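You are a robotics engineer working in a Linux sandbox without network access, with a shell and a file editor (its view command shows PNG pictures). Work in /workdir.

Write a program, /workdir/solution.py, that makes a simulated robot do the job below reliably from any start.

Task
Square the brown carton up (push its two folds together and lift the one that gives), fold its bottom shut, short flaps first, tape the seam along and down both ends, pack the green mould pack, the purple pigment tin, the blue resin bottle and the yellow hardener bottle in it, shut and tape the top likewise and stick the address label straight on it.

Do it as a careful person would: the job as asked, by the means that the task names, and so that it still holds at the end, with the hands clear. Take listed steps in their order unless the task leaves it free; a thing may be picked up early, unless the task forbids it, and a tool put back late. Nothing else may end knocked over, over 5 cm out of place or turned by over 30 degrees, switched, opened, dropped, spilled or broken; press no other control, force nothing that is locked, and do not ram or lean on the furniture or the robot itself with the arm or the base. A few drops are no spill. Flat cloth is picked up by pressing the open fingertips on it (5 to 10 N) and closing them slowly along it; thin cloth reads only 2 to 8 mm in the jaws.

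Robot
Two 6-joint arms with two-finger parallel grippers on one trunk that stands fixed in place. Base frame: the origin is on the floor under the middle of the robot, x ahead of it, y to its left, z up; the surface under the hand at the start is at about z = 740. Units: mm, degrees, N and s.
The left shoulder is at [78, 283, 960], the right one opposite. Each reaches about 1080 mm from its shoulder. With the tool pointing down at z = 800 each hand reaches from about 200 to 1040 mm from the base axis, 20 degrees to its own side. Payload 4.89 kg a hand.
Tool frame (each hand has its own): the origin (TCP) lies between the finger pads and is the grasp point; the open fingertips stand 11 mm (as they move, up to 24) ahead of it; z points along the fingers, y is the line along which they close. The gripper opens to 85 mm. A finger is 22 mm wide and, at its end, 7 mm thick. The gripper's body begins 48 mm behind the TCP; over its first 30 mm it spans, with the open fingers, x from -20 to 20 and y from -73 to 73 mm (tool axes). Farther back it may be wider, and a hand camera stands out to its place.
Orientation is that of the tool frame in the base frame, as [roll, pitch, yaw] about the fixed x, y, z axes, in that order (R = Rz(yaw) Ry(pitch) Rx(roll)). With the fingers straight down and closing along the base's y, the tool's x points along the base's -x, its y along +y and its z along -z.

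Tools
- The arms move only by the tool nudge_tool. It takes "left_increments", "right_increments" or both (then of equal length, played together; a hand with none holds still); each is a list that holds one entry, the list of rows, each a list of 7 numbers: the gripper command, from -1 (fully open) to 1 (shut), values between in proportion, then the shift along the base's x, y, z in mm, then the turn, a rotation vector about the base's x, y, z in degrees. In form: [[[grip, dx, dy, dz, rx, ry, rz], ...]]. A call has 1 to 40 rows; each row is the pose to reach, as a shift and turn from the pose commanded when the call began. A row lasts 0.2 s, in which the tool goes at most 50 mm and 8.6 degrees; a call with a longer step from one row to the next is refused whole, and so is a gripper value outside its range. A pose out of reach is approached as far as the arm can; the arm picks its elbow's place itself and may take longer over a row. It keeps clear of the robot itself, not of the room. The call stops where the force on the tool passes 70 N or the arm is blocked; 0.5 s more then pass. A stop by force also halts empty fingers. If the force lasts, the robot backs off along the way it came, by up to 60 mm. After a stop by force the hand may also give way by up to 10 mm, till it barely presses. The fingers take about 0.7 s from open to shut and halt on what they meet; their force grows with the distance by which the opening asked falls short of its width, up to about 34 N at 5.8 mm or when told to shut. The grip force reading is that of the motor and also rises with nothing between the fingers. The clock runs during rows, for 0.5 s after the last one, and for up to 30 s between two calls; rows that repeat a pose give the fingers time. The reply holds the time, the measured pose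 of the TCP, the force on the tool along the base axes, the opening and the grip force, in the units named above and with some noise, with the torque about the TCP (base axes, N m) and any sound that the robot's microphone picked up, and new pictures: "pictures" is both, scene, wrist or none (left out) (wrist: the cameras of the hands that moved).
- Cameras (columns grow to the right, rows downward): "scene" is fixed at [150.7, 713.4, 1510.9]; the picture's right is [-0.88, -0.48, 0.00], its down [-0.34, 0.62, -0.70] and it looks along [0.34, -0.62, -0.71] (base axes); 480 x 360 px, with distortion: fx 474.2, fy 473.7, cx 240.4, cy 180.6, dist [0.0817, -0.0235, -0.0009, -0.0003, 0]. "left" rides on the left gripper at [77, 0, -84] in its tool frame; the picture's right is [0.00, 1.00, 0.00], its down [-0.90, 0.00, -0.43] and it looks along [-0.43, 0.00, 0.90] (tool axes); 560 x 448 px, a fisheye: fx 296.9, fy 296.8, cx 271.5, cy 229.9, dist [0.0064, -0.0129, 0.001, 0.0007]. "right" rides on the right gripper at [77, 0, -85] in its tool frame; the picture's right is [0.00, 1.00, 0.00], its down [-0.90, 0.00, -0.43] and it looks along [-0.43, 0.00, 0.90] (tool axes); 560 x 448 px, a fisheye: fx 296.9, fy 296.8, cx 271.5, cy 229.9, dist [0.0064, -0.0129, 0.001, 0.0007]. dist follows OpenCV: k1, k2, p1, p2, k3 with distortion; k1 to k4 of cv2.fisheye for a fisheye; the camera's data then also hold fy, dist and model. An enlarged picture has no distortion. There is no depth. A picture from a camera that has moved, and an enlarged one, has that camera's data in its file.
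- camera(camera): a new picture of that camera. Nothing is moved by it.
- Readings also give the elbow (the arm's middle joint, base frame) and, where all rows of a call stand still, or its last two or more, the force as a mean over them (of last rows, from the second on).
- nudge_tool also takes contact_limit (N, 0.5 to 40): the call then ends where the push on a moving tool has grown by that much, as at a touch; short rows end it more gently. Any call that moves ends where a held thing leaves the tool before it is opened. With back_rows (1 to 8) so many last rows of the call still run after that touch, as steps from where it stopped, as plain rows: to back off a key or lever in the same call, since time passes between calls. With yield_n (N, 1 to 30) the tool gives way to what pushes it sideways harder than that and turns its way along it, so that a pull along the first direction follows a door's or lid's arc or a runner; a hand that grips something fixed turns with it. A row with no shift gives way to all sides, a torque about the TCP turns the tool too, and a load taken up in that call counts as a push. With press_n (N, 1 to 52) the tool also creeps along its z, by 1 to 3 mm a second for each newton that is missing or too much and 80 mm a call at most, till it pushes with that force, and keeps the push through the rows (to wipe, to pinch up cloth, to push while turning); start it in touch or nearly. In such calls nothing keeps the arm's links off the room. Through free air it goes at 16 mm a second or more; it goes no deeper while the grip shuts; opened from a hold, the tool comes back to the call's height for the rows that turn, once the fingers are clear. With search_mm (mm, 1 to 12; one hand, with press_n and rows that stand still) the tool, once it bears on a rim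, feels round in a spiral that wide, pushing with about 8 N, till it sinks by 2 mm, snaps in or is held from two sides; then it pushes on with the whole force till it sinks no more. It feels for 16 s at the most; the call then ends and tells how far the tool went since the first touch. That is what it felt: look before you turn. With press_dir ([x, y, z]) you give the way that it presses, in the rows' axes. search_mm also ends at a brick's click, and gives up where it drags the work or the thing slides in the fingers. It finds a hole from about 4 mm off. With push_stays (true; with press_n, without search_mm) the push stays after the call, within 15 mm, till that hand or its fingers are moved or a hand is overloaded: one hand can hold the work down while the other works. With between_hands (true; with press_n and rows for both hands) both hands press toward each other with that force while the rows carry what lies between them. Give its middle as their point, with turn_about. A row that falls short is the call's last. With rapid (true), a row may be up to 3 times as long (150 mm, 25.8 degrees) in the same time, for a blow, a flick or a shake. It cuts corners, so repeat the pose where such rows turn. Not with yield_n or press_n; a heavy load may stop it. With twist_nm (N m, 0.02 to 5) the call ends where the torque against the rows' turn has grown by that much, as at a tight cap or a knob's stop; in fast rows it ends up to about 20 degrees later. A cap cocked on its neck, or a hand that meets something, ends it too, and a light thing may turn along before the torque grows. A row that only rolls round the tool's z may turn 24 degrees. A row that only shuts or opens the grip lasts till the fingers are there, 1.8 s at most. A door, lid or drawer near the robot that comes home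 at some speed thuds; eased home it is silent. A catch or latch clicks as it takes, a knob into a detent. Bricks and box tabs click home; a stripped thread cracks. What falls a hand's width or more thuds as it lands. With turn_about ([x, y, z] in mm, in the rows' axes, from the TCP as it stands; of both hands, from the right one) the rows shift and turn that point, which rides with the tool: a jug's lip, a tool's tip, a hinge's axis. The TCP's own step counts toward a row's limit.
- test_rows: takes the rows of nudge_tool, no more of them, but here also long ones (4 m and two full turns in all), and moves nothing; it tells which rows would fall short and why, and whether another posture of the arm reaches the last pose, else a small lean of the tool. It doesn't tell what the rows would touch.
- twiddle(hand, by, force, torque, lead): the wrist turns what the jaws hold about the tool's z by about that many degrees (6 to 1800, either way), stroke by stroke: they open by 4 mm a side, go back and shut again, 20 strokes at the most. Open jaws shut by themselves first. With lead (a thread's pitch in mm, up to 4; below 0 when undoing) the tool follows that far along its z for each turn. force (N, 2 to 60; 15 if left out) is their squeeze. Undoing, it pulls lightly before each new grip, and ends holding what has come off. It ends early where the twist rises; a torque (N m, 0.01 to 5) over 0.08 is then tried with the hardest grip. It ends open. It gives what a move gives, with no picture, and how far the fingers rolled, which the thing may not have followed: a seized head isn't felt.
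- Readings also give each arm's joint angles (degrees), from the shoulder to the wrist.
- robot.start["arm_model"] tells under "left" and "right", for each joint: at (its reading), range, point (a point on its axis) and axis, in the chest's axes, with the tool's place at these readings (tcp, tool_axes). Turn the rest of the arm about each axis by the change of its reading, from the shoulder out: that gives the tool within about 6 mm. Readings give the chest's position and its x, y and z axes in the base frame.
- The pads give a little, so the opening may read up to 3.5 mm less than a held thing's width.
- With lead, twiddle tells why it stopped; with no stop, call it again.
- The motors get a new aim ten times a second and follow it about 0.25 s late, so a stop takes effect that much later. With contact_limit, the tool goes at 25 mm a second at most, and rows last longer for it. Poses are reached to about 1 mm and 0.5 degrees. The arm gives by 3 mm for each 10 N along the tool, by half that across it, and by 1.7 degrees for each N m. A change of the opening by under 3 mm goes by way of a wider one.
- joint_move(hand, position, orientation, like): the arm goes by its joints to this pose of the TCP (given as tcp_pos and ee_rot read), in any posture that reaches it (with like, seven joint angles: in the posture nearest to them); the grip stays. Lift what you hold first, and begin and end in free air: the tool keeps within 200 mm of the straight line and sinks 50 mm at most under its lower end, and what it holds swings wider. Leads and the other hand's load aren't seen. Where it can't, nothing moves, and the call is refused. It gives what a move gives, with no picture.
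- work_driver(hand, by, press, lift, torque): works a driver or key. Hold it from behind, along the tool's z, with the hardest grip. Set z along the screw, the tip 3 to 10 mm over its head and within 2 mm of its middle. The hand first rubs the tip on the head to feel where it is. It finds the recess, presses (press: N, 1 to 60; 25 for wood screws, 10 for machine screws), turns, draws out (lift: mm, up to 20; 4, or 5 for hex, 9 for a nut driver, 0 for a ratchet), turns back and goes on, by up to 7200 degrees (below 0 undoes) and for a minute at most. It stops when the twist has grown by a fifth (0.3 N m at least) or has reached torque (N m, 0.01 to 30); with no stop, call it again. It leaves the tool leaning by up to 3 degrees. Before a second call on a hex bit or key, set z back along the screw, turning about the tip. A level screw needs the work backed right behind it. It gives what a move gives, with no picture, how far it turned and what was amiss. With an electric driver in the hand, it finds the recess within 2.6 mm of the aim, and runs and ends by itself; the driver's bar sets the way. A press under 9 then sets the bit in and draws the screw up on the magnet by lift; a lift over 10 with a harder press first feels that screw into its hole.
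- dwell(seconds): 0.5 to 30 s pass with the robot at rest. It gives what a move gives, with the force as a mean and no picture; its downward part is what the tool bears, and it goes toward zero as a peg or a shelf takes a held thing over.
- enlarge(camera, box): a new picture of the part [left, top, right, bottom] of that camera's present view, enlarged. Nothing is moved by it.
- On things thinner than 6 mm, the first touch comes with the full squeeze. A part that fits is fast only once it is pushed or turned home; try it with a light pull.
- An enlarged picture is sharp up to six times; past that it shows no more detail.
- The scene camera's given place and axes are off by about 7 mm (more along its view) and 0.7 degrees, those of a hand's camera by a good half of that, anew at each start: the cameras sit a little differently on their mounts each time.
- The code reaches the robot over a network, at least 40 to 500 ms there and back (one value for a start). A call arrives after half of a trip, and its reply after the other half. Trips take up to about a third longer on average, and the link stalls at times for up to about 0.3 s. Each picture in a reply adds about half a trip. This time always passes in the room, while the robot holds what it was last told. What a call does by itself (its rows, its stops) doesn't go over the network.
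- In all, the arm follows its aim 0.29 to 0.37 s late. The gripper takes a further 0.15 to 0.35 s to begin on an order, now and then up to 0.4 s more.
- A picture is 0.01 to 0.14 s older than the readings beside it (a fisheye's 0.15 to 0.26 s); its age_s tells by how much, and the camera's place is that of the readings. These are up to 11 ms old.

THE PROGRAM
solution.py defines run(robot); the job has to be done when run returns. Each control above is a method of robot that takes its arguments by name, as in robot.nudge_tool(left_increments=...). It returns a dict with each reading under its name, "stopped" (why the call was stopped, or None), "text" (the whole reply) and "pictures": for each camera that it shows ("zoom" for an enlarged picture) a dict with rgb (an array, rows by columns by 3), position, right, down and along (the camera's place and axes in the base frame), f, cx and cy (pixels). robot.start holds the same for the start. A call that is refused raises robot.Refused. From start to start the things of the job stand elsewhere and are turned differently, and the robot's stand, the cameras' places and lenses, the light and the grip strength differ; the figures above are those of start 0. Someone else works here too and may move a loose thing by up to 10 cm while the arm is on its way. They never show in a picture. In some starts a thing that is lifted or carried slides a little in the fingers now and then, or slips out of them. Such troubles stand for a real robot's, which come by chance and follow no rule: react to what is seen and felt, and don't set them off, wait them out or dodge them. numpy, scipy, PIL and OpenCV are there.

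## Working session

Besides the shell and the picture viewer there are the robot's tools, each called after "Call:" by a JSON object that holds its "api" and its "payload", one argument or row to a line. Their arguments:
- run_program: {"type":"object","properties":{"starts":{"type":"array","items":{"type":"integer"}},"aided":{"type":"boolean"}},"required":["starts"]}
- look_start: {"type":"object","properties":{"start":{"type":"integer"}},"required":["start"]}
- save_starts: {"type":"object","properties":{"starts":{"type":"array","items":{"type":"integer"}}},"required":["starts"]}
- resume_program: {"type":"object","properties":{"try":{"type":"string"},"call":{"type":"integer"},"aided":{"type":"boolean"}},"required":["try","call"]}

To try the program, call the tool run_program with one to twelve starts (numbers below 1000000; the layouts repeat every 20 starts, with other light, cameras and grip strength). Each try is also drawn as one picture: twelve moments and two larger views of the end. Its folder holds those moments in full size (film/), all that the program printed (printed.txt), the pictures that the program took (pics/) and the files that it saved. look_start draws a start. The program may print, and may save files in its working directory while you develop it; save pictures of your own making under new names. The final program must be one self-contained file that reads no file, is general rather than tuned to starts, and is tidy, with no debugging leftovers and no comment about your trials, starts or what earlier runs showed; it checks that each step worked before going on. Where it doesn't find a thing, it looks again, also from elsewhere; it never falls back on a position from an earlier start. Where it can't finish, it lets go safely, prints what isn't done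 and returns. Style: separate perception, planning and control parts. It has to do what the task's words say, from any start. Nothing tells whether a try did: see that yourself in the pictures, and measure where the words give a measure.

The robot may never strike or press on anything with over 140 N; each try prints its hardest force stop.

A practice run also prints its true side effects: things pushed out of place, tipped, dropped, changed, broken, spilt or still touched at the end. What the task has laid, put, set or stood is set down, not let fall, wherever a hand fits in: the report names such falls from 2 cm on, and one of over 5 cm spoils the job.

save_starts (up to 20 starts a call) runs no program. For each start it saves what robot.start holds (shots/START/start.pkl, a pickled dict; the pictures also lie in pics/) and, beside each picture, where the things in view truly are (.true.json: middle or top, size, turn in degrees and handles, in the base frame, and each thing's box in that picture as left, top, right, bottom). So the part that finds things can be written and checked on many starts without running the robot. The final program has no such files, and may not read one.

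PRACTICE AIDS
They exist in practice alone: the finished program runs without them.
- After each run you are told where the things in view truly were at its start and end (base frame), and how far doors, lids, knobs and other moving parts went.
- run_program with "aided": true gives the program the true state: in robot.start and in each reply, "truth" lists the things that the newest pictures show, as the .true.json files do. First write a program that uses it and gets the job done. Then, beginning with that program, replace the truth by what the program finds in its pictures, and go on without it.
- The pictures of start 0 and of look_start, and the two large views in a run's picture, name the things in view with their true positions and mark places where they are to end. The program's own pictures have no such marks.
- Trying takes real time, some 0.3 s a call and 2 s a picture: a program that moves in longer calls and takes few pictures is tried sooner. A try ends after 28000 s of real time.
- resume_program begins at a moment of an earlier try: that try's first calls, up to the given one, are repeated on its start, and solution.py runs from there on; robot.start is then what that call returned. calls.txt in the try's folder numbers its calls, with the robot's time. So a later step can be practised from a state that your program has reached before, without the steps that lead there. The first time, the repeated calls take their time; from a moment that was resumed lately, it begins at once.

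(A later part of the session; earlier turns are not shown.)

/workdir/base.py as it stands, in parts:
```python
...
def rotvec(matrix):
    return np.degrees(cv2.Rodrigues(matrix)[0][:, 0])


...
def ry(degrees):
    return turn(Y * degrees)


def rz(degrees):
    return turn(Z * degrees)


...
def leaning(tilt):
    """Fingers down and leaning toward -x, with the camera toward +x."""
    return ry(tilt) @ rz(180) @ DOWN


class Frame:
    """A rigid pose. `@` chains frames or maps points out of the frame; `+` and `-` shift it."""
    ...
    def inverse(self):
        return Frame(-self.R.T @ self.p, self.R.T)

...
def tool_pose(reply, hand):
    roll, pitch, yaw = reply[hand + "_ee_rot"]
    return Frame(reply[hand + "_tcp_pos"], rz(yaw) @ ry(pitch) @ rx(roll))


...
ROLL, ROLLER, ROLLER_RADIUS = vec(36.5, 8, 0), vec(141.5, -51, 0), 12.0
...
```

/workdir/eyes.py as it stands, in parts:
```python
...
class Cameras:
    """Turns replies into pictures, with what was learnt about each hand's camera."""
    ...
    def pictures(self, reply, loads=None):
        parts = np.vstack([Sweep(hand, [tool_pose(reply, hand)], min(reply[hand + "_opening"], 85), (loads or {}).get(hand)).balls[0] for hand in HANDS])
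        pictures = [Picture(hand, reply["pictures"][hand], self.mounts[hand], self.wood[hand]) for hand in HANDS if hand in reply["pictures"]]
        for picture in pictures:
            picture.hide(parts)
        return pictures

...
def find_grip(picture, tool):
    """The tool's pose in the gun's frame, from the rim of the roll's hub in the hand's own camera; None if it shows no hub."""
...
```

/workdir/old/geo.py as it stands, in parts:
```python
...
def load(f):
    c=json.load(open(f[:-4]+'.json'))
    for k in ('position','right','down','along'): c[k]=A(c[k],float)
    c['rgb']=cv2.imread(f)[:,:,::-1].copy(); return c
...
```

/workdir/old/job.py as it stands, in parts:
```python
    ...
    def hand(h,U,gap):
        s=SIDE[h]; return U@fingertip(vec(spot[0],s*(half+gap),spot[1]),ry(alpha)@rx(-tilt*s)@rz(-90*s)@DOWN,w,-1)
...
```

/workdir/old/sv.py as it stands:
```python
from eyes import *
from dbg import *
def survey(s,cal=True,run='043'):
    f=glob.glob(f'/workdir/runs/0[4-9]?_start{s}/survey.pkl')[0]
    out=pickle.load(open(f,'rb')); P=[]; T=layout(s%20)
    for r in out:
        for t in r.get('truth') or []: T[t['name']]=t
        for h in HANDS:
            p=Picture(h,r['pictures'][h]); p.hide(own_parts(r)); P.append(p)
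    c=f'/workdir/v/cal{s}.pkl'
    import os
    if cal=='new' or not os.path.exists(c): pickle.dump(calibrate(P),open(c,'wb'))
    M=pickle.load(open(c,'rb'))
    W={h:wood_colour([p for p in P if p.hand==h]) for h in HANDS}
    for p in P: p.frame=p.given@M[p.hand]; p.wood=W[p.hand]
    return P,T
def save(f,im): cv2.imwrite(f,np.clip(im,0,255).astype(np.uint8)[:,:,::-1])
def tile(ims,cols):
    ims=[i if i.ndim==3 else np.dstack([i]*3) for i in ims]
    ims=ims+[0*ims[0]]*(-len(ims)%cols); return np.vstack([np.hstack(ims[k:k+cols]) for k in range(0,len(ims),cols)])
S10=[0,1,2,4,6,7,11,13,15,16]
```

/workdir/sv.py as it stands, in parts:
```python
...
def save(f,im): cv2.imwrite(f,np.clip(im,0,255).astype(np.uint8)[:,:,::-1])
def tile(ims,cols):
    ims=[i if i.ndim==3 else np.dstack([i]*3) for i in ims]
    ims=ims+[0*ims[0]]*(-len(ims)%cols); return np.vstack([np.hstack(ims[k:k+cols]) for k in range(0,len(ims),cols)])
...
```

```bash
cd /workdir; cat dev.py lg.sh sv.py fake.py; ls runs | tail; ls runs/044_start3 | head -30
```

```text
"""dev harness: logs every call, keeps pictures with the truth, lets the truth overrule wrong perception"""
import sys,time,pickle,traceback,os
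import work
from work import *
np.set_printoptions(precision=1,suppress=True,linewidth=200)
LOG=None; TR={}; STATE=dict(n=0,step='',job=None)
def log(*a):
    global LOG
    LOG=LOG or open('log.txt','w'); print(*a,file=LOG,flush=True)
def carton_truth(T):
    o=[]
    for t in T:
        if t['name']=='brown carton': o.append('C%s y%.0f t%.0f'%(np.array(t['centre']),t['yaw'],t['tilt']))
        elif 'brown carton' in t['name'] and 'now' in t: o.append('%s=%.0f'%(''.join(w[:2] for w in t['name'].split()[2:]),t['now']))
    return ' '.join(sorted(o))
def slim(b):
    return b and dict(flat=b.flat,gun=b.gun,label=b.label,goods={i.name:f for i,f in b.goods.items()},carton=b.carton,taken={str(t) for t in b.taken})
class Spy:
    def __init__(s,robot): s.r=robot; s.start=robot.start; s.Refused=robot.Refused; s.keep(robot.start,'start')
    def keep(s,r,where):
        job=STATE['job']; T=r.get('truth') or []
        for t in T:
            old=TR.get(t['name'])
            if old and 'centre' in t and 'brown' not in t['name'] and (norm(vec(*old['centre'])-t['centre'])>4 or abs(old.get('tilt',0)-t.get('tilt',0))>5): log('   ** moved',t['name'],old['centre'],'->',t['centre'],'yaw',old.get('yaw'),t.get('yaw'),'tilt',t.get('tilt'))
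            TR[t['name']]=t
        STATE['seen']={t['name']:t for t in T}
        if T: log('   truth',carton_truth(T))
        o=dict(r); o['pictures']={k:{**p,'rgb':cv2.imencode('.png',p['rgb'])[1]} for k,p in r['pictures'].items()}
        os.makedirs('snaps',exist_ok=True)
        pickle.dump(dict(reply=o,where=where,step=STATE['step'],bench=job and slim(job.bench),loads=job and dict(job.arms.loads),cameras=job and job.lookout.cameras),open('snaps/%03d.pkl'%STATE['n'],'wb'))
    def __getattr__(s,name):
        def call(**k):
            r=getattr(s.r,name)(**k); STATE['n']+=1
            st=[f for f in traceback.extract_stack() if f.filename.endswith('work.py') and f.name not in('follow','move','<lambda>','run')]
            where='.'.join(f.name for f in st[-4:])+':%d'%max([f.lineno for f in st[-2:]] or [0])
            hs=[h for h in HANDS if h+'_increments' in k] or HANDS
            log('%d t%.0f %s'%(STATE['n'],r['clock'],where),*['%s%s F%s o%.1f'%(h[0],np.array(r[h+'_tcp_pos']).round().astype(int),np.array(r.get(h+'_mean force',r[h+'_ft_force'])),r[h+'_opening']) for h in hs],
                ('STOP '+r['stopped'][:70]) if r['stopped'] else '',('HEARD '+r['heard']) if r.get('heard') else '','UNREACH '+r['text'][-300:] if 'out of reach' in r['text'] else '')
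            if r.get('pictures'): s.keep(r,where)
            return r
        return call
def true_pose(bench,thing,T):
    if thing=='gun': t=T.get('red tape gun'); return t and Frame(t['centre'],rz(t['yaw']))
    if thing=='label': t=T.get('address label'); return t and on_table(*t['centre'][:2],t['yaw']+90)
    if thing in GOODS: t=T.get(thing.name); return t and on_table(*t['centre'][:2],bench.goods[thing].yaw+wrap(t['yaw']-bench.goods[thing].yaw,90)*thing.square)
    t=T.get('brown carton')
    if t is None: return None
    if bench.carton is None: return on_table(*t['centre'][:2],t['yaw']+90)@Frame((0,-62,0))
    return true_carton(bench.carton,t).frame
def true_carton(c,t):
    k=min((1,3),key=lambda k:norm(c.wall(k)@(1.75,0,0)-t['centre'])); w=c.wall(k)
    if abs(w.R[2,0])<.5: yaw=wrap(t['yaw']-heading(w.R[:,0]),90) if abs(w.R[2,1])<.5 else 0
    else: yaw=wrap(t['yaw']-heading(w.R[:,1]),90)
    c=c.changed(frame=moved(c.frame,(0,0,yaw)))
    return c.changed(frame=c.frame+(t['centre']-c.wall(k)@(1.75,0,0))*(1,1,0))
def install(overrule):
    find=Lookout.find
    def find2(s,thing,pictures):
        t0=time.process_time(); got=find(s,thing,pictures); true=true_pose(s.bench,thing,STATE['seen']); known=s.bench.pose(thing)
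        def err(a,b): return 'None' if a is None or b is None else '%s %.1f'%((a.p-b.p)[:2],wrap(rotvec(a.R@b.R.T)[2],90)*(thing not in GOODS[1:]))
        log('   find',thing,'got-true',err(got,true),'| known-true',err(known,true),'| got-known',err(got,known),'%.1fs'%(time.process_time()-t0))
        if overrule and true is not None and (got is None or norm((got.p-true.p)[:2])>5): log('   !! OVERRULED'); return true
        return got
    Lookout.find=find2
    def wrapf(name,fmt):
        f=getattr(work,name)
        def g(*a,**k):
            r=f(*a,**k); log('   '+name,fmt(r,*a)); return r
        setattr(work,name,g)
    wrapf('place_carton',lambda r,*a:'%s yaw %.1f score %.2f upper %s'%(r[0].frame.p,r[0].frame.yaw,r[1],r[0].upper))
    wrapf('find_skew',lambda r,*a:'%s yaw %.1f skew %.1f score %.2f'%(r[0].frame.p,r[0].frame.yaw,r[0].skew,r[1]))
    wrapf('find_tape',lambda r,*a:r)
    wrapf('find_grip',lambda r,*a:r and '%s %.1f'%(r.p,rotvec(r.R@leaning(0).T)[1]))
    wrapf('find_stuck_label',lambda r,p,place:r and '%s %.1f'%(place.inverse()@r.p,wrap(r.yaw-place.yaw,180)))
    ap=Job.approach
    def approach(s,thing,*a):
        m=ap(s,thing,*a); log('   approached',thing,'margin %.0f'%m.margin); return m
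    Job.approach=approach
def play(robot,overrule=True,first=0,last=99,state=None,patch=None):
    install(overrule); robot=Spy(robot); job=STATE['job']=Job(robot)
    if patch: patch(job)
    if state:
        S=pickle.load(open(state,'rb')); b=S['bench']; names={i.name:i for i in GOODS}
        b.goods={names[i.name]:f for i,f in b.goods.items()}; b.taken={names.get(str(t),t) for t in b.taken}
        job.bench=job.lookout.bench=b; job.lookout.cameras=S['cameras']; vars(job).update(S['job']); job.arms.openings=S['openings']; job.arms.settle(HANDS,hold=3); first=S['k']
    for k,(name,step) in list(enumerate(job.steps()))[first:last]:
        STATE['step']=name; log('=====',k,name,'after call',STATE['n'])
        if job.bench:
            job.bench.fixed[0].view.results={}
            pickle.dump(dict(k=k,bench=job.bench,cameras=job.lookout.cameras,openings=job.arms.openings,job={a:v for a,v in vars(job).items() if a not in('arms','lookout','bench')}),open('state%d.pkl'%k,'wb'))
        try: step()
        except Exception as e:
            log('FAILED',name,repr(e),traceback.format_exc()); print('FAILED',name,repr(e)[:200]); break
    else: print('ALL DONE')
    print('clock',job.arms.reply['clock'],'calls',STATE['n'])
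    try: job.lookout.snap(HANDS)
    except Exception: pass
#!/bin/bash
# lg.sh RUN FROM TO : compact log between two call numbers
awk -v a=$2 -v b=$3 '/^[0-9]+ t/{n=$1} n>=a&&n<=b' runs/$1/log.txt | grep -v "travel:\|snap.settle\|   truth $\|^  File\|^    [a-z~^]" | sed -E 's/^([0-9]+ t[0-9]+) ([a-z_]+\.)*([a-z_]+\.[a-z_]+:[0-9]+)/\1 \3/; s/stopped in row ([0-9]+) \((.)[a-z]+ hand\): the (.{12}).{0,34}/\1\2 \3/; s/ +/ /g; s/\[ /[/g; s/ ..tofl=-?0//g; s/ ..bofl=-?0//g' | cut -c1-${4:-170}
from eyes import *
from tb import layout,true_bench,glob,pickle,time
def save(f,im): cv2.imwrite(f,np.clip(im,0,255).astype(np.uint8)[:,:,::-1])
def tile(ims,cols):
    ims=[i if i.ndim==3 else np.dstack([i]*3) for i in ims]
    ims=ims+[0*ims[0]]*(-len(ims)%cols); return np.vstack([np.hstack(ims[k:k+cols]) for k in range(0,len(ims),cols)])
S10=[0,1,2,4,6,7,11,13,15,16]
"""dry run of the control code on a kinematic stand-in"""
import sys,time,pickle; sys.path.insert(0,'/workdir')
import work
from work import *
from tb import true_bench,why
from scipy.spatial.transform import Rotation
class Robot:
    class Refused(Exception): pass
    def __init__(s,n):
        s.start=pickle.load(open(f'/workdir/shots/{n}/start.pkl','rb')); s.P={h:tool_pose(s.start,h) for h in HANDS}; s.w={h:85 for h in HANDS}; s.t=0; s.n=0; s.pics=0
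    def nudge_tool(s,pictures=None,contact_limit=None,**k):
        s.n+=1
        for key,rows in k.items():
            h=key.split('_')[0]; rows=np.array(rows[0]); assert 1<=len(rows)<=40
            prev=np.zeros(7)
            for r in rows:
                assert norm(r[1:4]-prev[1:4])<=50 and Frame(R=turn(r[4:])).apart(Frame(R=turn(prev[4:])))[1]<=8.6; prev=r
            s.P[h]=Frame(s.P[h].p+r[1:4],turn(r[4:])@s.P[h].R); s.w[h]=max((1-r[0])*42.5,0); s.pics+=bool(pictures)
        s.t+=len(rows)*.2+.8
        o={'stopped':None,'text':'','heard':'snap','pictures':{}}
        for h in HANDS: o.update({h+'_tcp_pos':s.P[h].p,h+'_ee_rot':Rotation.from_matrix(s.P[h].R).as_euler('xyz',degrees=True),h+'_opening':s.w[h],h+'_ft_force':[0,0,12]})
        return o
def soft(c,m):
    if not c and 'room' in m: print('   !!',m)
work.require=soft
def bench_of(n):
    try:
        b=pickle.load(open(f'/workdir/v/bench{n}.pkl','rb')); b.goods={it:b.goods[it.name] for it in GOODS}; return b
    except FileNotFoundError: return true_bench(n)
def go(n):
    r=Robot(n); b=bench_of(n)
    def survey(s): s.bench=b; s.arms.move({h:[p] for h,p in plan_survey(vec(0,0,0))[-1].items()}); return b
    Lookout.survey=survey; Lookout.refresh=lambda s,p:None; Lookout.find=lambda s,t,p:s.bench.pose(t); Lookout.snap=lambda s,h:(s.arms.settle(h,pictures='wrist'),[None])[1]
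    work.find_skew=lambda p,c:(c,1); work.find_flaps=lambda p,c,w:c; work.place_carton=lambda p,c,*a:(c,1); work.find_tape=lambda p,c:[1,1,1]
    work.find_grip=lambda *a:USUAL_GRIP; work.find_stuck_label=lambda p,pl:pl
    Roller.bear=lambda s,st,t:s.roll([st],3)
    Arms.touch=lambda s,h,by,l=3:s.shift(h,unit(by)*8)
    job=Job(r); t=time.time(); out=[]
    ap=Job.approach
    def approach(s,thing,*a):
        m=ap(s,thing,*a); out.append('%s%.0f'%(str(thing)[:2],m.margin))
        if m.margin<5: print('   ',thing,why(m,s.bench.obstacles(thing)),s.bench.pose(thing).p,s.top_spot.p)
        return m
    Job.approach=approach
    try:
        for name,step in job.steps(): step(); out.append('|')
    except Failed as e:
        import traceback; out.append('FAILED %s: %s %s'%(name,e,[f.name+':%d'%f.lineno for f in traceback.extract_tb(e.__traceback__)][1:]))
    Job.approach=ap
    print(n,*['%.0f,%.0f,%.0f'%(*p.p[:2],p.yaw) for p in (job.bottom_spot,job.top_spot) if p],'sim %.0f calls %d pics %d cpu %.0f'%(r.t,r.n,r.pics,time.time()-t),' '.join(out),flush=True); return job
if __name__=='__main__':
    for n in sys.argv[1:]: go(int(n))
043_start15
043_start16
043_start2
043_start4
043_start6
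043_start7
044_start1
044_start16
044_start2
044_start3
calls.txt
film
film.png
log.txt
pics
printed.txt
snaps
solution.py
state1.pkl
state2.pkl
state3.pkl
state4.pkl
```

```bash
cd /workdir; grep -n "find_tape\|=====\|find_grip" runs/044_start3/log.txt; grep -n "snap" runs/044_start3/log.txt | grep -v "HEARD" | awk '{print $1,$2,$3}' | tail -32; ls runs/044_start3/film
```

```text
2:===== 0 find the things after call 0
22:===== 1 square the carton up after call 13
62:===== 2 stand it bottom up after call 42
98:===== 3 fold its bottom shut after call 63
164:===== 4 tape its bottom after call 100
177:   find_grip [-58.4 -21.3  -3.2] -33.0
238:   find_grip [-59.9 -18.7  -3.3] -31.7
251:   find_tape [np.float64(1.0), np.float64(0.375), np.float64(1.0)]
273:   find_grip [-57.2 -20.6  -3.5] -33.8
327:   find_grip [-58.3 -18.6  -3.8] -31.6
340:   find_tape [np.float64(1.0), np.float64(0.0), np.float64(0.625)]
362:   find_grip [-58.8 -20.7  -0.8] -38.8
418:   find_grip [-59.3 -18.8  -1.9] -38.1
431:   find_tape [np.float64(1.0), np.float64(0.0), np.float64(1.0)]
94:63 t189 search.look.snap.settle:154
100:65 t196 approach.confirm.snap.settle:154
112:73 t217 search.look.snap.settle:154
117:75 t223 approach.confirm.snap.settle:154
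126:80 t233 search.look.snap.settle:154
131:82 t239 approach.confirm.snap.settle:154
143:90 t254 search.look.snap.settle:154
148:92 t260 approach.confirm.snap.settle:154
160:100 t283 search.look.snap.settle:154
166:102 t290 approach.confirm.snap.settle:154
174:107 t303 lay_strip.gun_grip.snap.settle:154
179:109 t308 lay_strip.confirm.snap.settle:154
235:161 t422 return_gun.gun_grip.snap.settle:154
244:167 t436 search.look.snap.settle:154
249:169 t440 search.look.snap.settle:154
253:171 t446 approach.confirm.snap.settle:154
258:173 t451 search.look.snap.settle:154
262:175 t457 approach.confirm.snap.settle:154
270:180 t470 lay_strip.gun_grip.snap.settle:154
275:182 t477 lay_strip.confirm.snap.settle:154
324:227 t578 return_gun.gun_grip.snap.settle:154
333:233 t593 search.look.snap.settle:154
338:235 t596 search.look.snap.settle:154
342:237 t602 approach.confirm.snap.settle:154
347:239 t608 search.look.snap.settle:154
351:241 t614 approach.confirm.snap.settle:154
359:246 t626 lay_strip.gun_grip.snap.settle:154
364:248 t632 lay_strip.confirm.snap.settle:154
415:295 t736 return_gun.gun_grip.snap.settle:154
424:301 t751 search.look.snap.settle:154
429:303 t754 search.look.snap.settle:154
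440:304 t756 snap.settle:154
00_0s.png
01_25s.png
02_82s.png
03_108s.png
04_155s.png
05_195s.png
06_265s.png
07_331s.png
08_412s.png
09_512s.png
10_635s.png
11_756s.png
```

View /workdir/runs/044_start3/film.png

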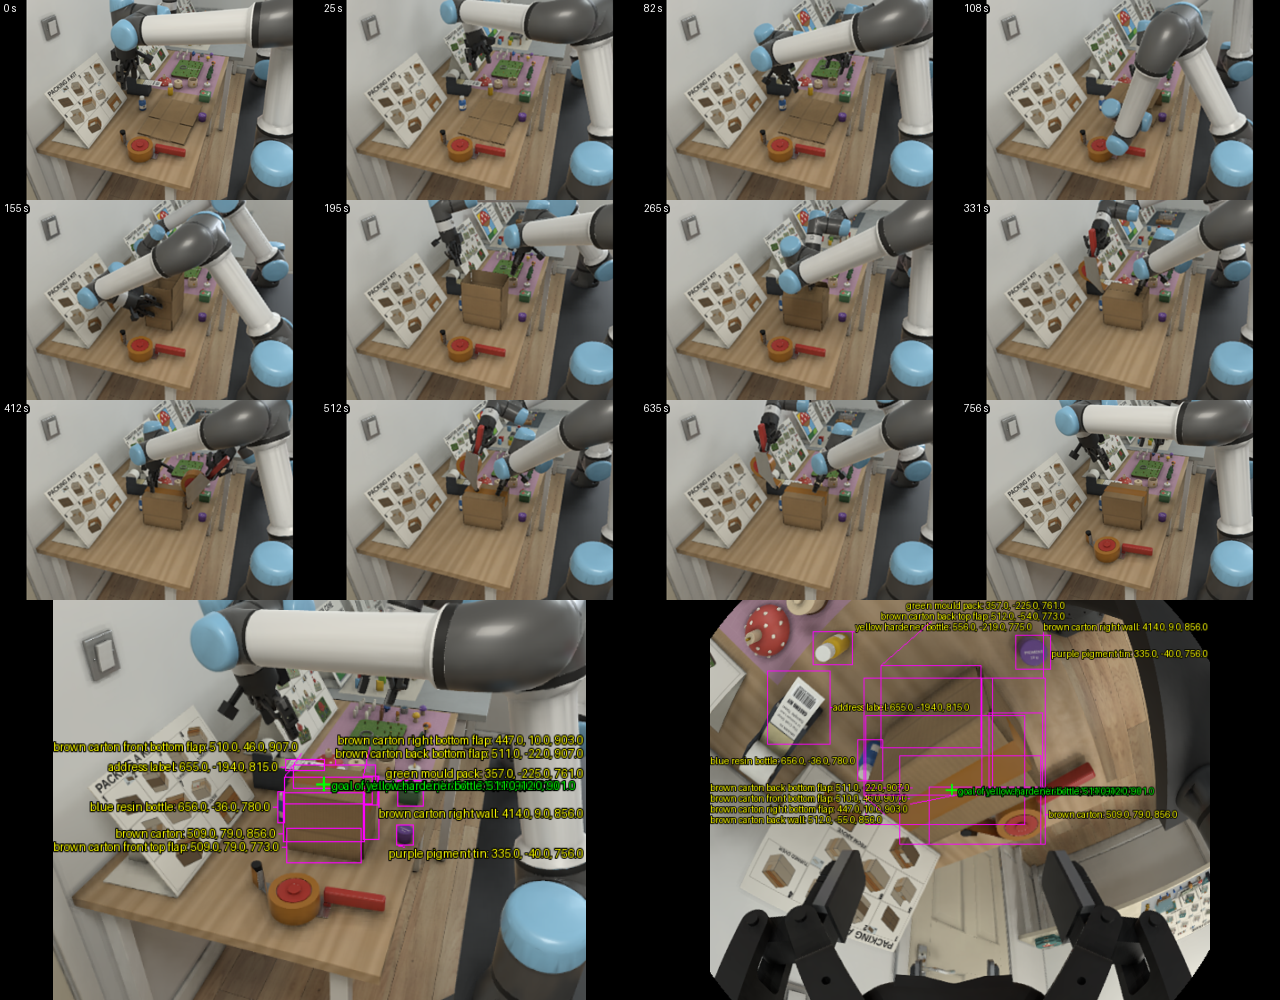

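```bash
cd /workdir; cat > sn.py <<'E'
"""load snaps of a run"""
import pickle,sys,glob
from work import *
from sv import save,tile
np.set_printoptions(precision=2,suppress=True,linewidth=200)
def snap(run,n):
    S=pickle.load(open(f'/workdir/runs/{run}/snaps/{n:03d}.pkl','rb')); r=S['reply']
    for p in r['pictures'].values(): p['rgb']=cv2.imdecode(p['rgb'],1)
    S['pics']=(S['cameras'] or Cameras()).pictures(r,S['loads']); S['T']={t['name']:t for t in r.get('truth') or []}
    return S
def snaps(run,where=''):
    for f in sorted(glob.glob(f'/workdir/runs/{run}/snaps/*.pkl')):
        S=pickle.load(open(f,'rb'))
        if where in S['where']+' '+S['step']: yield f.split('/')[-3],int(f[-7:-4])
def bright(im): return np.clip(im*(150/np.percentile(im,80)),0,255)
if __name__=='__main__':
    run=sys.argv[1]; ims=[]
    for n in sys.argv[2:]:
        h=n[-1] if n[-1] in 'lr' else ''
        for p in snap(run,int(n.rstrip('lr')))['pics']:
            if p.hand.startswith(h):
                im=bright(p.rgb).astype(np.uint8); cv2.putText(im,n.rstrip('lr')+p.hand[0],(5,20),0,.7,(255,255,0),2); ims.append(im)
    save('v/a.png',tile(ims,min(len(ims),3 if len(ims)!=4 else 2)))
E
python3 sn.py 044_start3 167 169
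```

```text
(no output)
```

View /workdir/v/a.png

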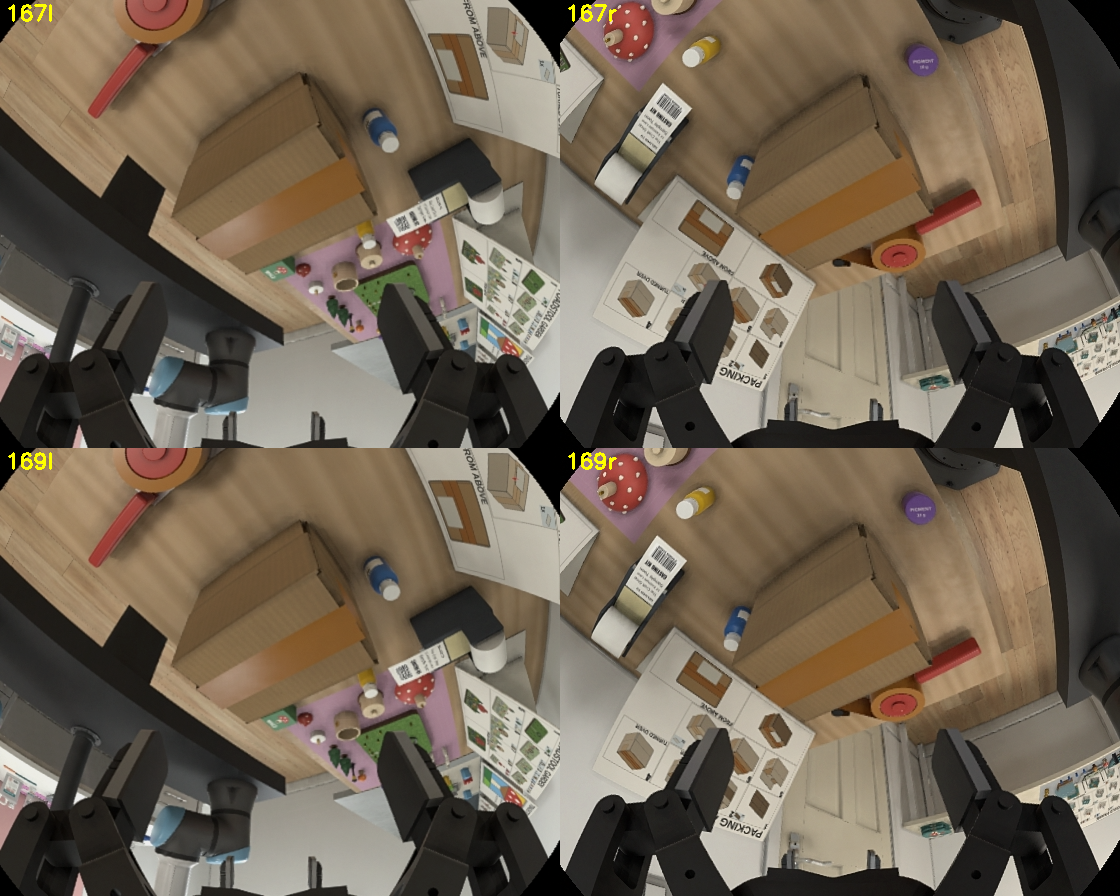

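```bash
cd /workdir; ./lg.sh 044_start1 10 40 200; echo; ./lg.sh 044_start16 140 150 220; sed -n '/^14[5-8] /p' runs/044_start16/log.txt | cut -c1-600; ./lg.sh 044_start2 14 40
```

```text
11 t20 survey.settle:162 l[518 32 1054] F[-0.1 0.3 -0.2] o85.3 r[668 -354 1092] F[-0.1 -0.1 -0.1] o85.2 
 truth bawa=178 lewa=2 riwa=2
13 t23 survey.settle:162 l[519 318 1112] F[-0.1 -0.1 0.1] o85.3 r[520 -315 1104] F[0.2 -0.1 0.1] o85.2 
 truth C[447. 82. 742.] y-90 t0
 truth C[447. 82. 742.] y-90 t0 bawa=178 riwa=2
 find green mould pack got-true [-1.2 1.1] -0.4 | known-true [-0.7 0.5] -0.5 | got-known [-0.5 0.5] 0.0 0.1s
 approached green mould pack margin 28
16 t68 park.take:310 r[416 -208 829] F[1. -0.2 0. ] o71.2 
17 t71 park.take:310 r[416 -209 783] F[0.2 0.1 0. ] o71.2 
18 t73 take.grip:291 r[415 -209 783] F[-0.1 0. 0. ] o0.0 
FAILED find the things Failed('the fingers missed the green mould pack') Traceback (most recent call last):
 ~~~~^^
base.Failed: the fingers missed the green mould pack

 ** moved green mould pack [417.0, -212.0, 761.0] -> [322.0, -185.0, 761.0] yaw 111.0 106.0 tilt 0
 truth C[447. 82. 742.] y-90 t0 bawa=178 riwa=2

 truth C[569. 111. 856.] y-177 t90 babofl=90 frbofl=90 frtofl=1 lebofl=90 ribofl=90 riwa=87
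 find gun got-true [-0.4 2. ] 1.0 | known-true [7.9 7.4] 0.5 | got-known [-8.3 -5.4] 0.5 0.3s
 truth C[569. 111. 856.] y-177 t90 babofl=90 frbofl=90 frtofl=1 lebofl=90 lewa=87
 find gun got-true [0.6 0.8] 0.9 | known-true [-0.4 2. ] 1.0 | got-known [1. -1.2] -0.1 0.2s
 approached gun margin 25
143 t372 tape.take_gun:522 r[489 290 810] F[-0.5 -0.1 -0.8] o60.6 
144 t374 tape.take_gun:522 r[490 288 768] F[-0.5 0. 0.3] o60.6 
145 t376 take_gun.grip:456 r[490 288 767] F[0. -0.1 0.1] o21.9 
146 t381 tape.take_gun:522 r[513 306 968] F[-0.1 -0.2 -4.2] o21.9 
 ** moved red tape gun [518.0, 329.0, 769.0] -> [546.0, 350.0, 955.0] yaw 34.0 35.0 tilt 20
 truth C[569. 111. 856.] y-177 t90 babofl=90 bawa=93 frbofl=90 frtofl=1 lebofl=90 lewa=87
 find_grip [-57.3 -19. -2.6] -35.1
right_joint angles: [48.9, 42.9, 0.0, 63.0, 124.7, 91.1, -162.7]
right_elbow: [245.0, -196.8, 1272.5]
left joints allow a turn about the tool's z of: [80.0, -260.0]
chest position: [0.1, 0.0, 960.0]
chest axes: [[1.0, 0.0, -0.0001], [0.0, 1.0, -0.0001], [0.0001, 0.0001, 1.0]]
FAILED tape its bottom Failed('a move was stopped (out of reach)') Traceback (most recent call last):
 ~~~~^^
base.Failed: a move was stopped (out of reach)

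 ** moved red tape gun [546.0, 350.0, 955.0] -> [550.0, 341.0, 958.0] yaw 35.0 34.0 tilt 18
 truth C[569. 111. 856.] y-177 t90 babofl=90 bawa=93 frbofl=90 frtofl=1 lebofl=90 lewa=87 riwa=87
145 t376 tape.take_gun.grip:456 r[490 288 767] F[ 0.  -0.1  0.1] o21.9   
146 t381 tape.take_gun:522 r[513 306 968] F[-0.1 -0.2 -4.2] o21.9   
147 t382 lay_strip.gun_grip.snap.settle:154 r[513 306 968] F[-0.  -0.  -3.9] o21.9   
148 t384 tape.lay_strip.travel:493 l[610 326 995] F[ 5.6 36.1  6.2] o85.0   UNREACH right_grasp_force: 24.8
 truth bawa=178 lewa=2
 find yellow hardener bottle got-true [-1. 1.] 0.0 | known-true [-1.2 0.8] 0.0 | got-known [0.2 0.2] 0.0 0.1s
 approached yellow hardener bottle margin 24
16 t61 park.take:310 r[652 114 843] F[0.3 -0.1 0.1] o47.5 
17 t64 park.take:310 r[654 115 800] F[-0.4 -0.3 -0.1] o47.5 
18 t66 take.grip:291 r[654 115 800] F[0.1 -0.1 0.3] o30.5 
19 t68 park.take:310 r[653 113 928] F[0.8 -0.4 0.6] o30.5 
21 t71 park.set_down:313 r[734 116 811] F[-0.1 0.8 -0.5] o30.5 
22 t73 set_down.touch:301 r[732 116 800] F[-0.2 -0.4 0. ] o30.5 STOP 5r force on the
23 t75 set_down.grip:303 r[732 116 800] F[-0. 0. -0.1] o41.1 
24 t77 park.set_down:313 r[736 116 928] F[1.3 -0.1 0.4] o41.1 
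 ** moved yellow hardener bottle [655.0, 114.0, 775.0] -> [733.0, 116.0, 775.0] yaw 112.0 112.0 tilt 0
 truth C[531. 69. 742.] y-175 t0 bawa=178 lewa=2
 find yellow hardener bottle got-true [-0.5 0.5] -0.0 | known-true [0.8 -1.2] 0.0 | got-known [-1.2 1.8] -0.0 0.1s
 truth bawa=178 lewa=2
 find green mould pack got-true [0.1 1.4] 0.1 | known-true [-0.2 0.6] 0.5 | got-known [0.3 0.7] -0.5 0.1s
 approached green mould pack margin 29
28 t90 park.take:310 r[450 -122 827] F[-0.3 0.4 -0.1] o71.1 
29 t92 park.take:310 r[450 -123 782] F[0.6 0.3 -0.8] o71.1 
30 t94 take.grip:291 r[450 -123 783] F[0.1 -0.1 0.3] o54.0 
31 t96 park.take:310 r[453 -121 913] F[0.5 0.2 -1.5] o54.0 
33 t103 park.set_down:313 r[390 237 796] F[0. 0.6 -1.4] o54.0 
34 t104 set_down.touch:301 r[391 238 782] F[0.3 -0.3 0.3] o54.0 STOP 6r force on the
35 t107 set_down.grip:303 r[391 238 782] F[-0.1 -0.2 -0.1] o65.6 
36 t108 park.set_down:313 r[390 240 912] F[-0.3 -1.4 0.7] o65.6 
 ** moved green mould pack [449.0, -122.0, 761.0] -> [390.0, 238.0, 761.0] yaw 175.0 175.0 tilt 0
 truth bawa=178 lewa=2
 find green mould pack got-true [-0.2 0.7] 0.6 | known-true [-1.2 0.6] 0.5 | got-known [1. 0.1] 0.0 0.1s
===== 1 square the carton up after call 37
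 truth C[531. 69. 742.] y-175 t0 bawa=178 lewa=2
 find carton got-true [-0.6 0.3] -0.7 | known-true [-2. 0.7] -0.5 | got-known [1.4 -0.4] -0.2 1.3s
 approached carton margin 20
40 t119 square:352 l[646 77 772] F[-0.3 -0.2 -0.9] o40.2 r[282 50 771] F[-0.9 -0.1 0.1] o39.6 
```

```bash
cd /workdir; ./lg.sh 044_start3 100 167 150
```

```text
 truth C[505. 80. 856.] y-179 t90 babofl=48 batofl=1 bawa=90 frbofl=46 frtofl=1 lebofl=88 lewa=90 ribofl=86 riwa=90
 place_carton [506.3 13.1 856. ] yaw 1.8 score 0.46 upper [88. 44. 80. 49.]
 place_carton [506.3 13.4 856. ] yaw 1.8 score 0.46 upper [88. 47. 80. 48.]
===== 4 tape its bottom after call 100
 truth C[505. 80. 856.] y-179 t90 babofl=48 frbofl=46 frtofl=1 lebofl=88 lewa=90 ribofl=86 riwa=90
 find gun got-true [-0.7 2. ] 0.0 | known-true [-1.1 1.7] -0.2 | got-known [0.3 0.3] 0.3 0.3s
 approached gun margin 21
103 t292 tape.take_gun:522 r[455 244 810] F[-0.2 -0.9 0.7] o59.7 
104 t295 tape.take_gun:522 r[454 244 769] F[0.6 -0.2 1.1] o59.7 
105 t297 take_gun.grip:456 r[454 244 769] F[0.2 -0.2 0.1] o21.9 
106 t302 tape.take_gun:522 r[486 244 971] F[0.1 0. -3.8] o21.9 
 ** moved red tape gun [503.0, 263.0, 769.0] -> [539.0, 265.0, 953.0] yaw 3.0 4.0 tilt 25
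 truth C[505. 80. 856.] y-179 t90 babofl=48 bawa=90 frbofl=46 frtofl=1 lebofl=88 lewa=90 ribofl=86
 find_grip [-58.4 -21.3 -3.2] -33.0
 ** moved red tape gun [539.0, 265.0, 953.0] -> [708.0, 13.0, 1059.0] yaw 4.0 178.0 tilt 90
 truth C[505. 80. 856.] y-179 t90 babofl=48 bawa=90 frbofl=46 lebofl=88 lewa=90 ribofl=86 riwa=90
 place_carton [506.8 12.4 856. ] yaw 1.1 score 0.38 upper [88. 47. 80. 48.]
 find carton got-true [0.7 -0.9] 0.1 | known-true [0.1 0.1] 0.8 | got-known [0.5 -1. ] -0.6 0.4s
110 t311 lay_strip.hold_down:495 l[448 9 950] F[-0.7 -0.4 0.1] o85.4 
111 t312 lay_strip.hold_down:495 l[447 8 949] F[-2.4 -0.3 1.3] o70.1 
112 t314 lay_strip.hold_down:495 l[446 8 946] F[-0.6 0. 5. ] o56.7 STOP 1l held thing l
113 t315 lay_strip.hold_down:495 l[445 10 944] F[1.5 -1.1 7.2] o57.2 
114 t317 lay_strip.hold_down:495 l[444 11 936] F[1.4 0.1 8.6] o42.0 
115 t318 lay_strip.hold_down:495 l[444 11 932] F[1.8 0.3 19. ] o42.0 
116 t320 press.shift:74 l[444 11 933] F[0.3 -0.9 15.3] o42.0 
117 t322 press.shift:74 l[444 11 933] F[-0. -0.9 12.9] o41.4 
118 t323 tape.lay_strip:523 r[678 17 1055] F[1. -0.3 -3.8] o21.9 
119 t325 bear.roll:121 r[657 18 1059] F[4.3 0.5 -4.1] o21.9 HEARD rip 
120 t327 bear.roll:121 r[658 17 1069] F[3.8 0.1 -4.4] o21.9 
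121 t329 bear.roll:121 r[656 18 1081] F[4.3 -0.2 -4.6] o21.9 HEARD rip 
122 t331 bear.roll:121 r[656 18 1094] F[4.2 0.2 -4.6] o21.9 HEARD rip 
123 t334 lay_strip.roll:499 r[652 18 1121] F[0.1 -0.5 -3.7] o21.9 
124 t336 bear.roll:121 r[643 19 1119] F[-0.1 -0.1 -4.1] o21.9 
125 t337 bear.roll:121 r[644 17 1117] F[0. -0.1 -3.8] o21.9 
126 t339 bear.roll:121 r[644 17 1116] F[0.7 0.4 0.7] o21.9 HEARD rip 
127 t341 bear.roll:121 r[643 17 1116] F[1.2 0.3 6. ] o21.9 
128 t344 bear.roll:121 r[608 17 1119] F[0.6 0.1 1.2] o21.9 HEARD rip 
129 t346 bear.roll:121 r[574 17 1121] F[0.7 -0.1 3.6] o21.9 HEARD rip 
130 t349 bear.roll:121 r[540 15 1121] F[0.2 -0.3 5.5] o21.9 HEARD rip 
131 t350 lay_strip.shift:501 l[443 14 958] F[-0.6 0.2 0.7] o43.8 STOP 2l held thing l
132 t351 lay_strip.shift:501 l[444 12 988] F[-0.1 0.8 0.6] o43.8 
134 t357 bear.roll:121 r[501 13 1120] F[0.1 -0. -4.2] o21.9 
135 t359 bear.roll:121 r[501 13 1119] F[-0.5 0.1 -0.3] o21.9 HEARD rip 
136 t360 bear.roll:121 r[501 13 1119] F[-0.4 0.4 2.4] o21.9 
137 t363 bear.roll:121 r[464 12 1114] F[-0. -0.3 4.2] o21.9 HEARD rip 
138 t366 bear.roll:121 r[424 10 1107] F[0.8 -0.1 3.4] o21.9 HEARD rip 
139 t370 bear.roll:121 r[386 10 1096] F[0.3 -0.7 5. ] o21.9 HEARD rip 
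140 t373 bear.roll:121 r[344 8 1081] F[0.7 -0.1 3.5] o21.9 HEARD rip 
141 t376 bear.roll:121 r[306 7 1066] F[0.1 0. 2.2] o21.9 HEARD rip 
142 t379 bear.roll:121 r[272 5 1046] F[0.6 -0.1 3. ] o21.9 HEARD rip, rip 
144 t384 lay_strip.settle:505 l[566 14 982] F[-0.1 -0.1 0.1] o43.8 
145 t386 lay_strip.hold_down:506 l[566 16 935] F[-0.3 -0.6 0.3] o43.8 
146 t388 lay_strip.hold_down:506 l[565 16 930] F[-0.5 0.2 7.5] o43.7 
147 t389 press.shift:74 l[565 15 930] F[-1.4 0.8 10.8] o44.3 
148 t393 lay_strip.roll:507 r[235 4 1020] F[-0.6 -0.3 -4.8] o21.9 
149 t395 bear.roll:121 r[246 5 1023] F[-2.4 0.3 -3.7] o21.9 
150 t397 bear.roll:121 r[247 4 1023] F[-5.9 0.2 -2.2] o21.9 HEARD rip 
151 t399 bear.roll:121 r[247 5 1014] F[-3.8 -0.1 -2.9] o21.9 
152 t400 bear.roll:121 r[247 6 1005] F[-5.1 -0.2 -2.4] o21.9 
153 t402 bear.roll:121 r[248 6 997] F[-5.1 -0.1 -2.6] o21.9 HEARD rip 
154 t404 bear.roll:121 r[248 6 987] F[-3.9 0. -3.1] o21.9 
155 t407 cut.roll:136 r[268 6 1005] F[-3.5 0.5 -4.1] o21.9 
156 t409 cut.roll:136 r[286 6 1018] F[-3.9 0.7 -4. ] o22.4 
157 t412 cut.roll:136 r[304 8 1029] F[-5.3 0.5 -3.8] o22.4 HEARD snap 
158 t415 tape.lay_strip:523 r[240 4 1086] F[0.2 0.4 -4.7] o22.4 
159 t416 lay_strip.shift:511 l[566 18 994] F[0.2 0.2 -0.2] o43.6 
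 ** moved red tape gun [708.0, 13.0, 1059.0] -> [510.0, 261.0, 929.0] yaw 178.0 3.0 tilt 25
 truth C[506. 80. 856.] y-178 t90 babofl=90 frbofl=90 frtofl=1 lebofl=90 lewa=89 ribofl=90 riwa=89
 find_grip [-59.9 -18.7 -3.3] -31.7
162 t423 tape.return_gun:524 r[474 242 882] F[-1.2 -0.7 -3.4] o21.7 
163 t427 tape.return_gun:524 r[444 239 778] F[0.3 0.9 -2.1] o21.7 
164 t429 return_gun.grip:478 r[444 239 778] F[0.1 -0.2 -0.4] o60.9 
165 t431 return_gun.shift:479 r[446 241 910] F[0.6 -0.3 -0.7] o60.9 
 truth C[506. 80. 856.] y-178 t90 babofl=90 bawa=91 frbofl=90 frtofl=1 lebofl=90 lewa=89 ribofl=90 riwa=89
 place_carton [504.3 12.1 856. ] yaw 1.8 score 0.37 upper [90. 90. 90. 90.]
 find carton got-true [-4. -1.1] -0.2 | known-true [-2. 0.1] -0.2 | got-known [-2. -1.2] 0.0 0.9s
```

```bash
cd /workdir; ./lg.sh 044_start2 40 60 190; ./lg.sh 044_start3 24 42 190 | grep -v truth;  ./lg.sh 044_start16 14 45 190 | grep "square"; python3 sn.py 044_start2 39
```

```text
40 t119 square:352 l[646 77 772] F[-0.3 -0.2 -0.9] o40.2 r[282 50 771] F[-0.9 -0.1 0.1] o39.6 
41 t121 square.touch:355 l[646 78 764] F[-0.6 0. 1.1] o40.2 STOP 5l force on the
42 t122 square.shift:357 l[646 78 766] F[-0.5 -0.6 0.6] o40.2 
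43 t124 square.touch:355 r[282 50 761] F[-0.3 -0.1 1.1] o39.6 STOP 6r force on the
44 t125 square.shift:357 r[283 50 763] F[1. -0.1 -1. ] o40.5 
45 t127 square:362 l[636 77 768] F[27.4 2.5 0.5] o40.2 r[291 50 764] F[-27.1 -3.1 0.2] o40.5 
46 t130 square:363 l[624 77 765] F[15.6 1.5 -3.1] o40.2 r[285 51 829] F[-14.5 -2. 2.6] o40.5 
47 t132 square:364 l[594 78 764] F[3.6 0.7 -1.3] o40.2 r[272 50 883] F[-3.6 0.4 0.1] o40.5 STOP 9r force on the
FAILED square the carton up Failed('a move was stopped (9r force on thee readings are from after the stop); the commanded pose is now the measured one)') Traceback (most recent call last):
 ~~~~^^
base.Failed: a move was stopped (9r force on thee readings are from after the stop); the commanded pose is now the measured one)

 truth C[491. 68. 777.] y-175 t22 bawa=178 lewa=2
 find carton got-true [-1.2 -0.5] -0.2 | known-true [-0.3 -8.2] -0.1 | got-known [-0.9 7.7] -0.1 1.3s
 find carton got-true [-0.5 -0.4] -0.1 | known-true [-1.2 -0.5] -0.2 | got-known [0.7 0.1] 0.1 1.5s
 approached carton margin 13
28 t94 square:352 l[489 183 769] F[0.3 0.3 0.6] o39.7 r[472 -187 768] F[-0.6 0. 0. ] o40.1 
29 t95 square.touch:355 l[490 181 764] F[0.8 0.1 -0.6] o39.7 STOP 4l force on the
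30 t96 square.shift:357 l[490 180 766] F[-0.6 0.1 -1.1] o39.7 
31 t98 square.touch:355 r[472 -186 764] F[0.9 0.1 0.5] o40.1 STOP 4r force on the
32 t99 square.shift:357 r[471 -186 766] F[-0.8 -0.8 1. ] o40.1 
33 t101 square:362 l[491 169 765] F[1.5 32.5 0.6] o39.7 r[471 -176 768] F[-2.2 -32.1 1.8] o40.1 
34 t104 square:363 l[489 153 764] F[1.2 7.6 1.4] o39.7 r[469 -178 830] F[0.5 -7. 1. ] o40.1 
35 t108 square:364 l[483 63 768] F[0.8 0. -1.9] o39.7 r[472 -134 890] F[-1. 1.6 6.7] o40.4 
36 t111 square:365 l[489 193 989] F[-0.9 -0.2 -1.1] o39.7 r[472 -126 887] F[-0.1 2. 10. ] o40.4 
37 t113 square:366 l[490 192 989] F[-0.2 0. 0.2] o39.7 r[474 -80 865] F[0.1 -0.4 1.2] o40.0 
38 t115 square:367 r[475 -74 859] F[0.7 0.4 2. ] o40.0 STOP 4r force on the
39 t119 square.shift:368 r[475 -74 859] F[0.5 0.7 2. ] o40.0 
40 t122 square:369 l[490 192 989] F[-0.3 0.8 -0.2] o39.7 r[471 -173 954] F[1. -0.2 -0.7] o40.0 
 find_skew [477. -56.5 808.5] yaw 86.4 skew 0.0 score 0.41
===== 2 stand it bottom up after call 42
16 t64 square:352 l[672 224 773] F[-0.1 0.9 -0.1] o40.0 r[573 -128 770] F[1.2 -0.1 0.1] o39.6 
17 t65 square.touch:355 l[671 224 764] F[-1.4 -0.2 0.7] o40.0 STOP 5l force on the
18 t66 square.shift:357 l[670 224 766] F[0. 0.9 -0.7] o40.0 
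19 t68 square.touch:355 r[572 -128 764] F[0.3 0. 1.3] o39.6 STOP 5r force on the
20 t69 square.shift:357 r[572 -128 766] F[0.2 0.6 -0.6] o39.6 
21 t71 square:362 l[666 216 767] F[7. 29.2 1.6] o40.0 r[576 -118 768] F[-8.5 -29.6 2.3] o40.0 
22 t73 square:363 l[661 201 765] F[2. 5.8 -1.4] o40.0 r[575 -120 831] F[-1.6 -5.6 0.9] o40.0 
23 t77 square:364 l[638 112 769] F[-0.5 0.6 -1.2] o40.0 r[586 -77 890] F[-0.6 -0.6 7.1] o40.0 
24 t80 square:365 l[671 237 990] F[-0.1 -0.1 0. ] o40.0 r[589 -70 888] F[-0.1 1. 7.6] o40.0 
25 t82 square:366 l[672 237 990] F[0.8 0. -0.1] o40.0 r[601 -24 867] F[-0.4 -0.6 1.9] o39.5 
26 t84 square:367 r[604 -16 859] F[0.6 1.2 2. ] o40.4 STOP 5r force on the
27 t88 square.shift:368 r[604 -16 859] F[0.3 0.6 2.3] o40.4 
28 t91 square:369 l[672 237 990] F[0.6 0. -0.5] o40.0 r[576 -118 953] F[-0.3 0. 0.2] o39.7 
```

View /workdir/v/a.png

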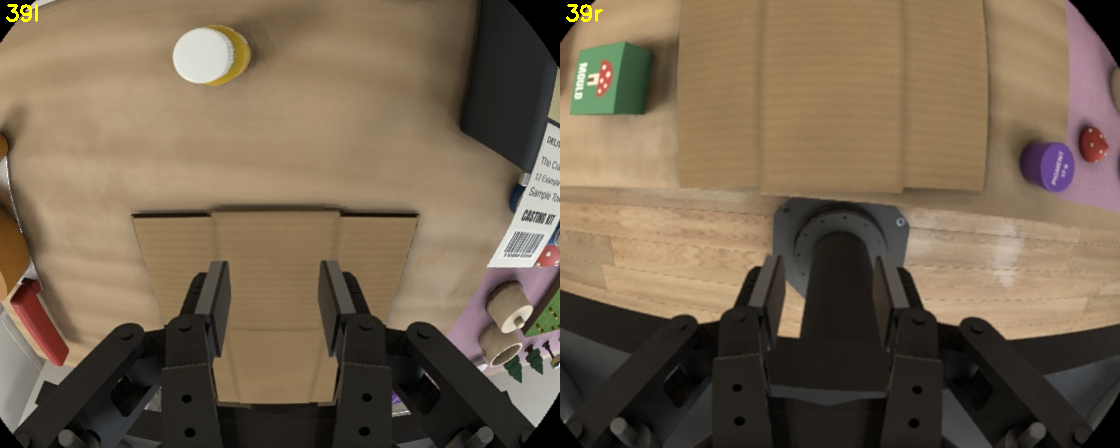

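```bash
cd /workdir; cat > t1.py <<'E'
from sn import *
import eyes
for run,n in snaps('044_*','gun_grip'):
    S=snap(run,n); t=S['T'].get('red tape gun'); tool=tool_pose(S['reply'],'right')
    if not t: continue
    gun=Frame(t['centre'],rz(t['yaw'])@ry(t['tilt'])); g=gun.inverse()@tool
    s=''
    for R,F in ((37,24),(38,24),(38,25),(36,26)):
        eyes.HUB_RADIUS,eyes.HUB_FACE=R,F
        f=find_grip(S['pics'][0],tool)
        s+=' | %s %.1f'%((tool@f.inverse()@ROLLER-gun@ROLLER).round(1),rotvec(f.R@leaning(0).T)[1]) if f else ' None'
    print(run,n,g.p.round(1),rotvec(g.R@leaning(0).T).round(1),s)
print(t)
E
python3 t1.py; python3 sn.py 044_start3 107 161 246 295
```

```text
044_start16 79 [-55.4 -17.1  -7.3] [  0.1 -34.2  -0.6]  | [ 0.6  0.7 -3.1] -34.0 | [ 0.9  1.9 -6. ] -34.0 | [ 0.6  1.7 -6.9] -34.0 | [-0.4 -0.9 -2. ] -34.0
044_start16 128 [-54.8 -17.5  -6.8] [ -0.3 -32.8   0.7]  | [ 1.5  3.9 -4.2] -32.7 | [ 1.9  5.  -7. ] -32.7 | [ 1.6  4.8 -8. ] -32.7 | [ 0.5  2.2 -3.2] -32.7
044_start16 147 [-53.9 -17.2  -5.4] [  0.  -35.1  -0.2]  | [ 1.2  2.2 -3.6] -35.1 | [ 1.7  3.6 -6.4] -35.1 | [ 1.5  3.4 -7.4] -35.1 | [ 0.   0.5 -2.7] -35.1
044_start3 107 [-56.4 -17.1  -6.7] [  0.3 -33.   -0.6]  | [-0.2  2.3 -4.3] -33.0 | [ 0.6  3.2 -7.2] -33.0 | [ 0.2  3.2 -8.1] -33.0 | [-2.   1.4 -3.2] -33.0
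044_start3 161 [-56.7 -17.2  -8.5] [  0.  -33.1   0.5]  | [ 2.8  3.4 -1.6] -31.7 | [ 3.7  4.1 -4.5] -31.7 | [ 3.3  4.1 -5.4] -31.7 | [ 1.   2.5 -0.6] -31.7
044_start3 180 [-55.2 -17.7  -6.3] [ -0.1 -33.9  -0.3]  | [ 0.7  1.8 -2.9] -33.8 | [ 1.9  2.6 -5.6] -33.8 | [ 1.6  2.6 -6.6] -33.8 | [-1.1  0.9 -2. ] -33.8
044_start3 227 [-55.2 -17.7  -7.8] [ -0.4 -32.9   0.7]  | [ 3.2  3.1 -0.2] -31.6 | [ 4.4  3.9 -2.9] -31.6 | [ 4.1  3.8 -3.9] -31.6 | [1.5 2.2 0.5] -31.6
044_start3 246 [-56.6 -17.9  -4.3] [  0.1 -38.9  -0.1]  | [ 0.4  2.7 -3.7] -38.8 | [ 1.6  3.6 -6.8] -38.8 | [ 1.2  3.6 -7.7] -38.8 | [-1.5  1.8 -2.5] -38.8
044_start3 295 [-57.2 -17.4  -3.8] [  0.1 -37.9   0.2]  | [ 0.8  2.3 -3.4] -38.1 | [ 2.   3.1 -6.4] -38.1 | [ 1.6  3.1 -7.3] -38.1 | [-1.1  1.3 -2.2] -38.1
{'name': 'red tape gun', 'centre': [490.0, 257.0, 922.0], 'size': [307.0, 125.0, 58.0], 'yaw': 5.0, 'tilt': 23, 'foot_top_z': [834.0, 1011.0], 'handles': [[406.0, 232.0, 959.0]]}
```

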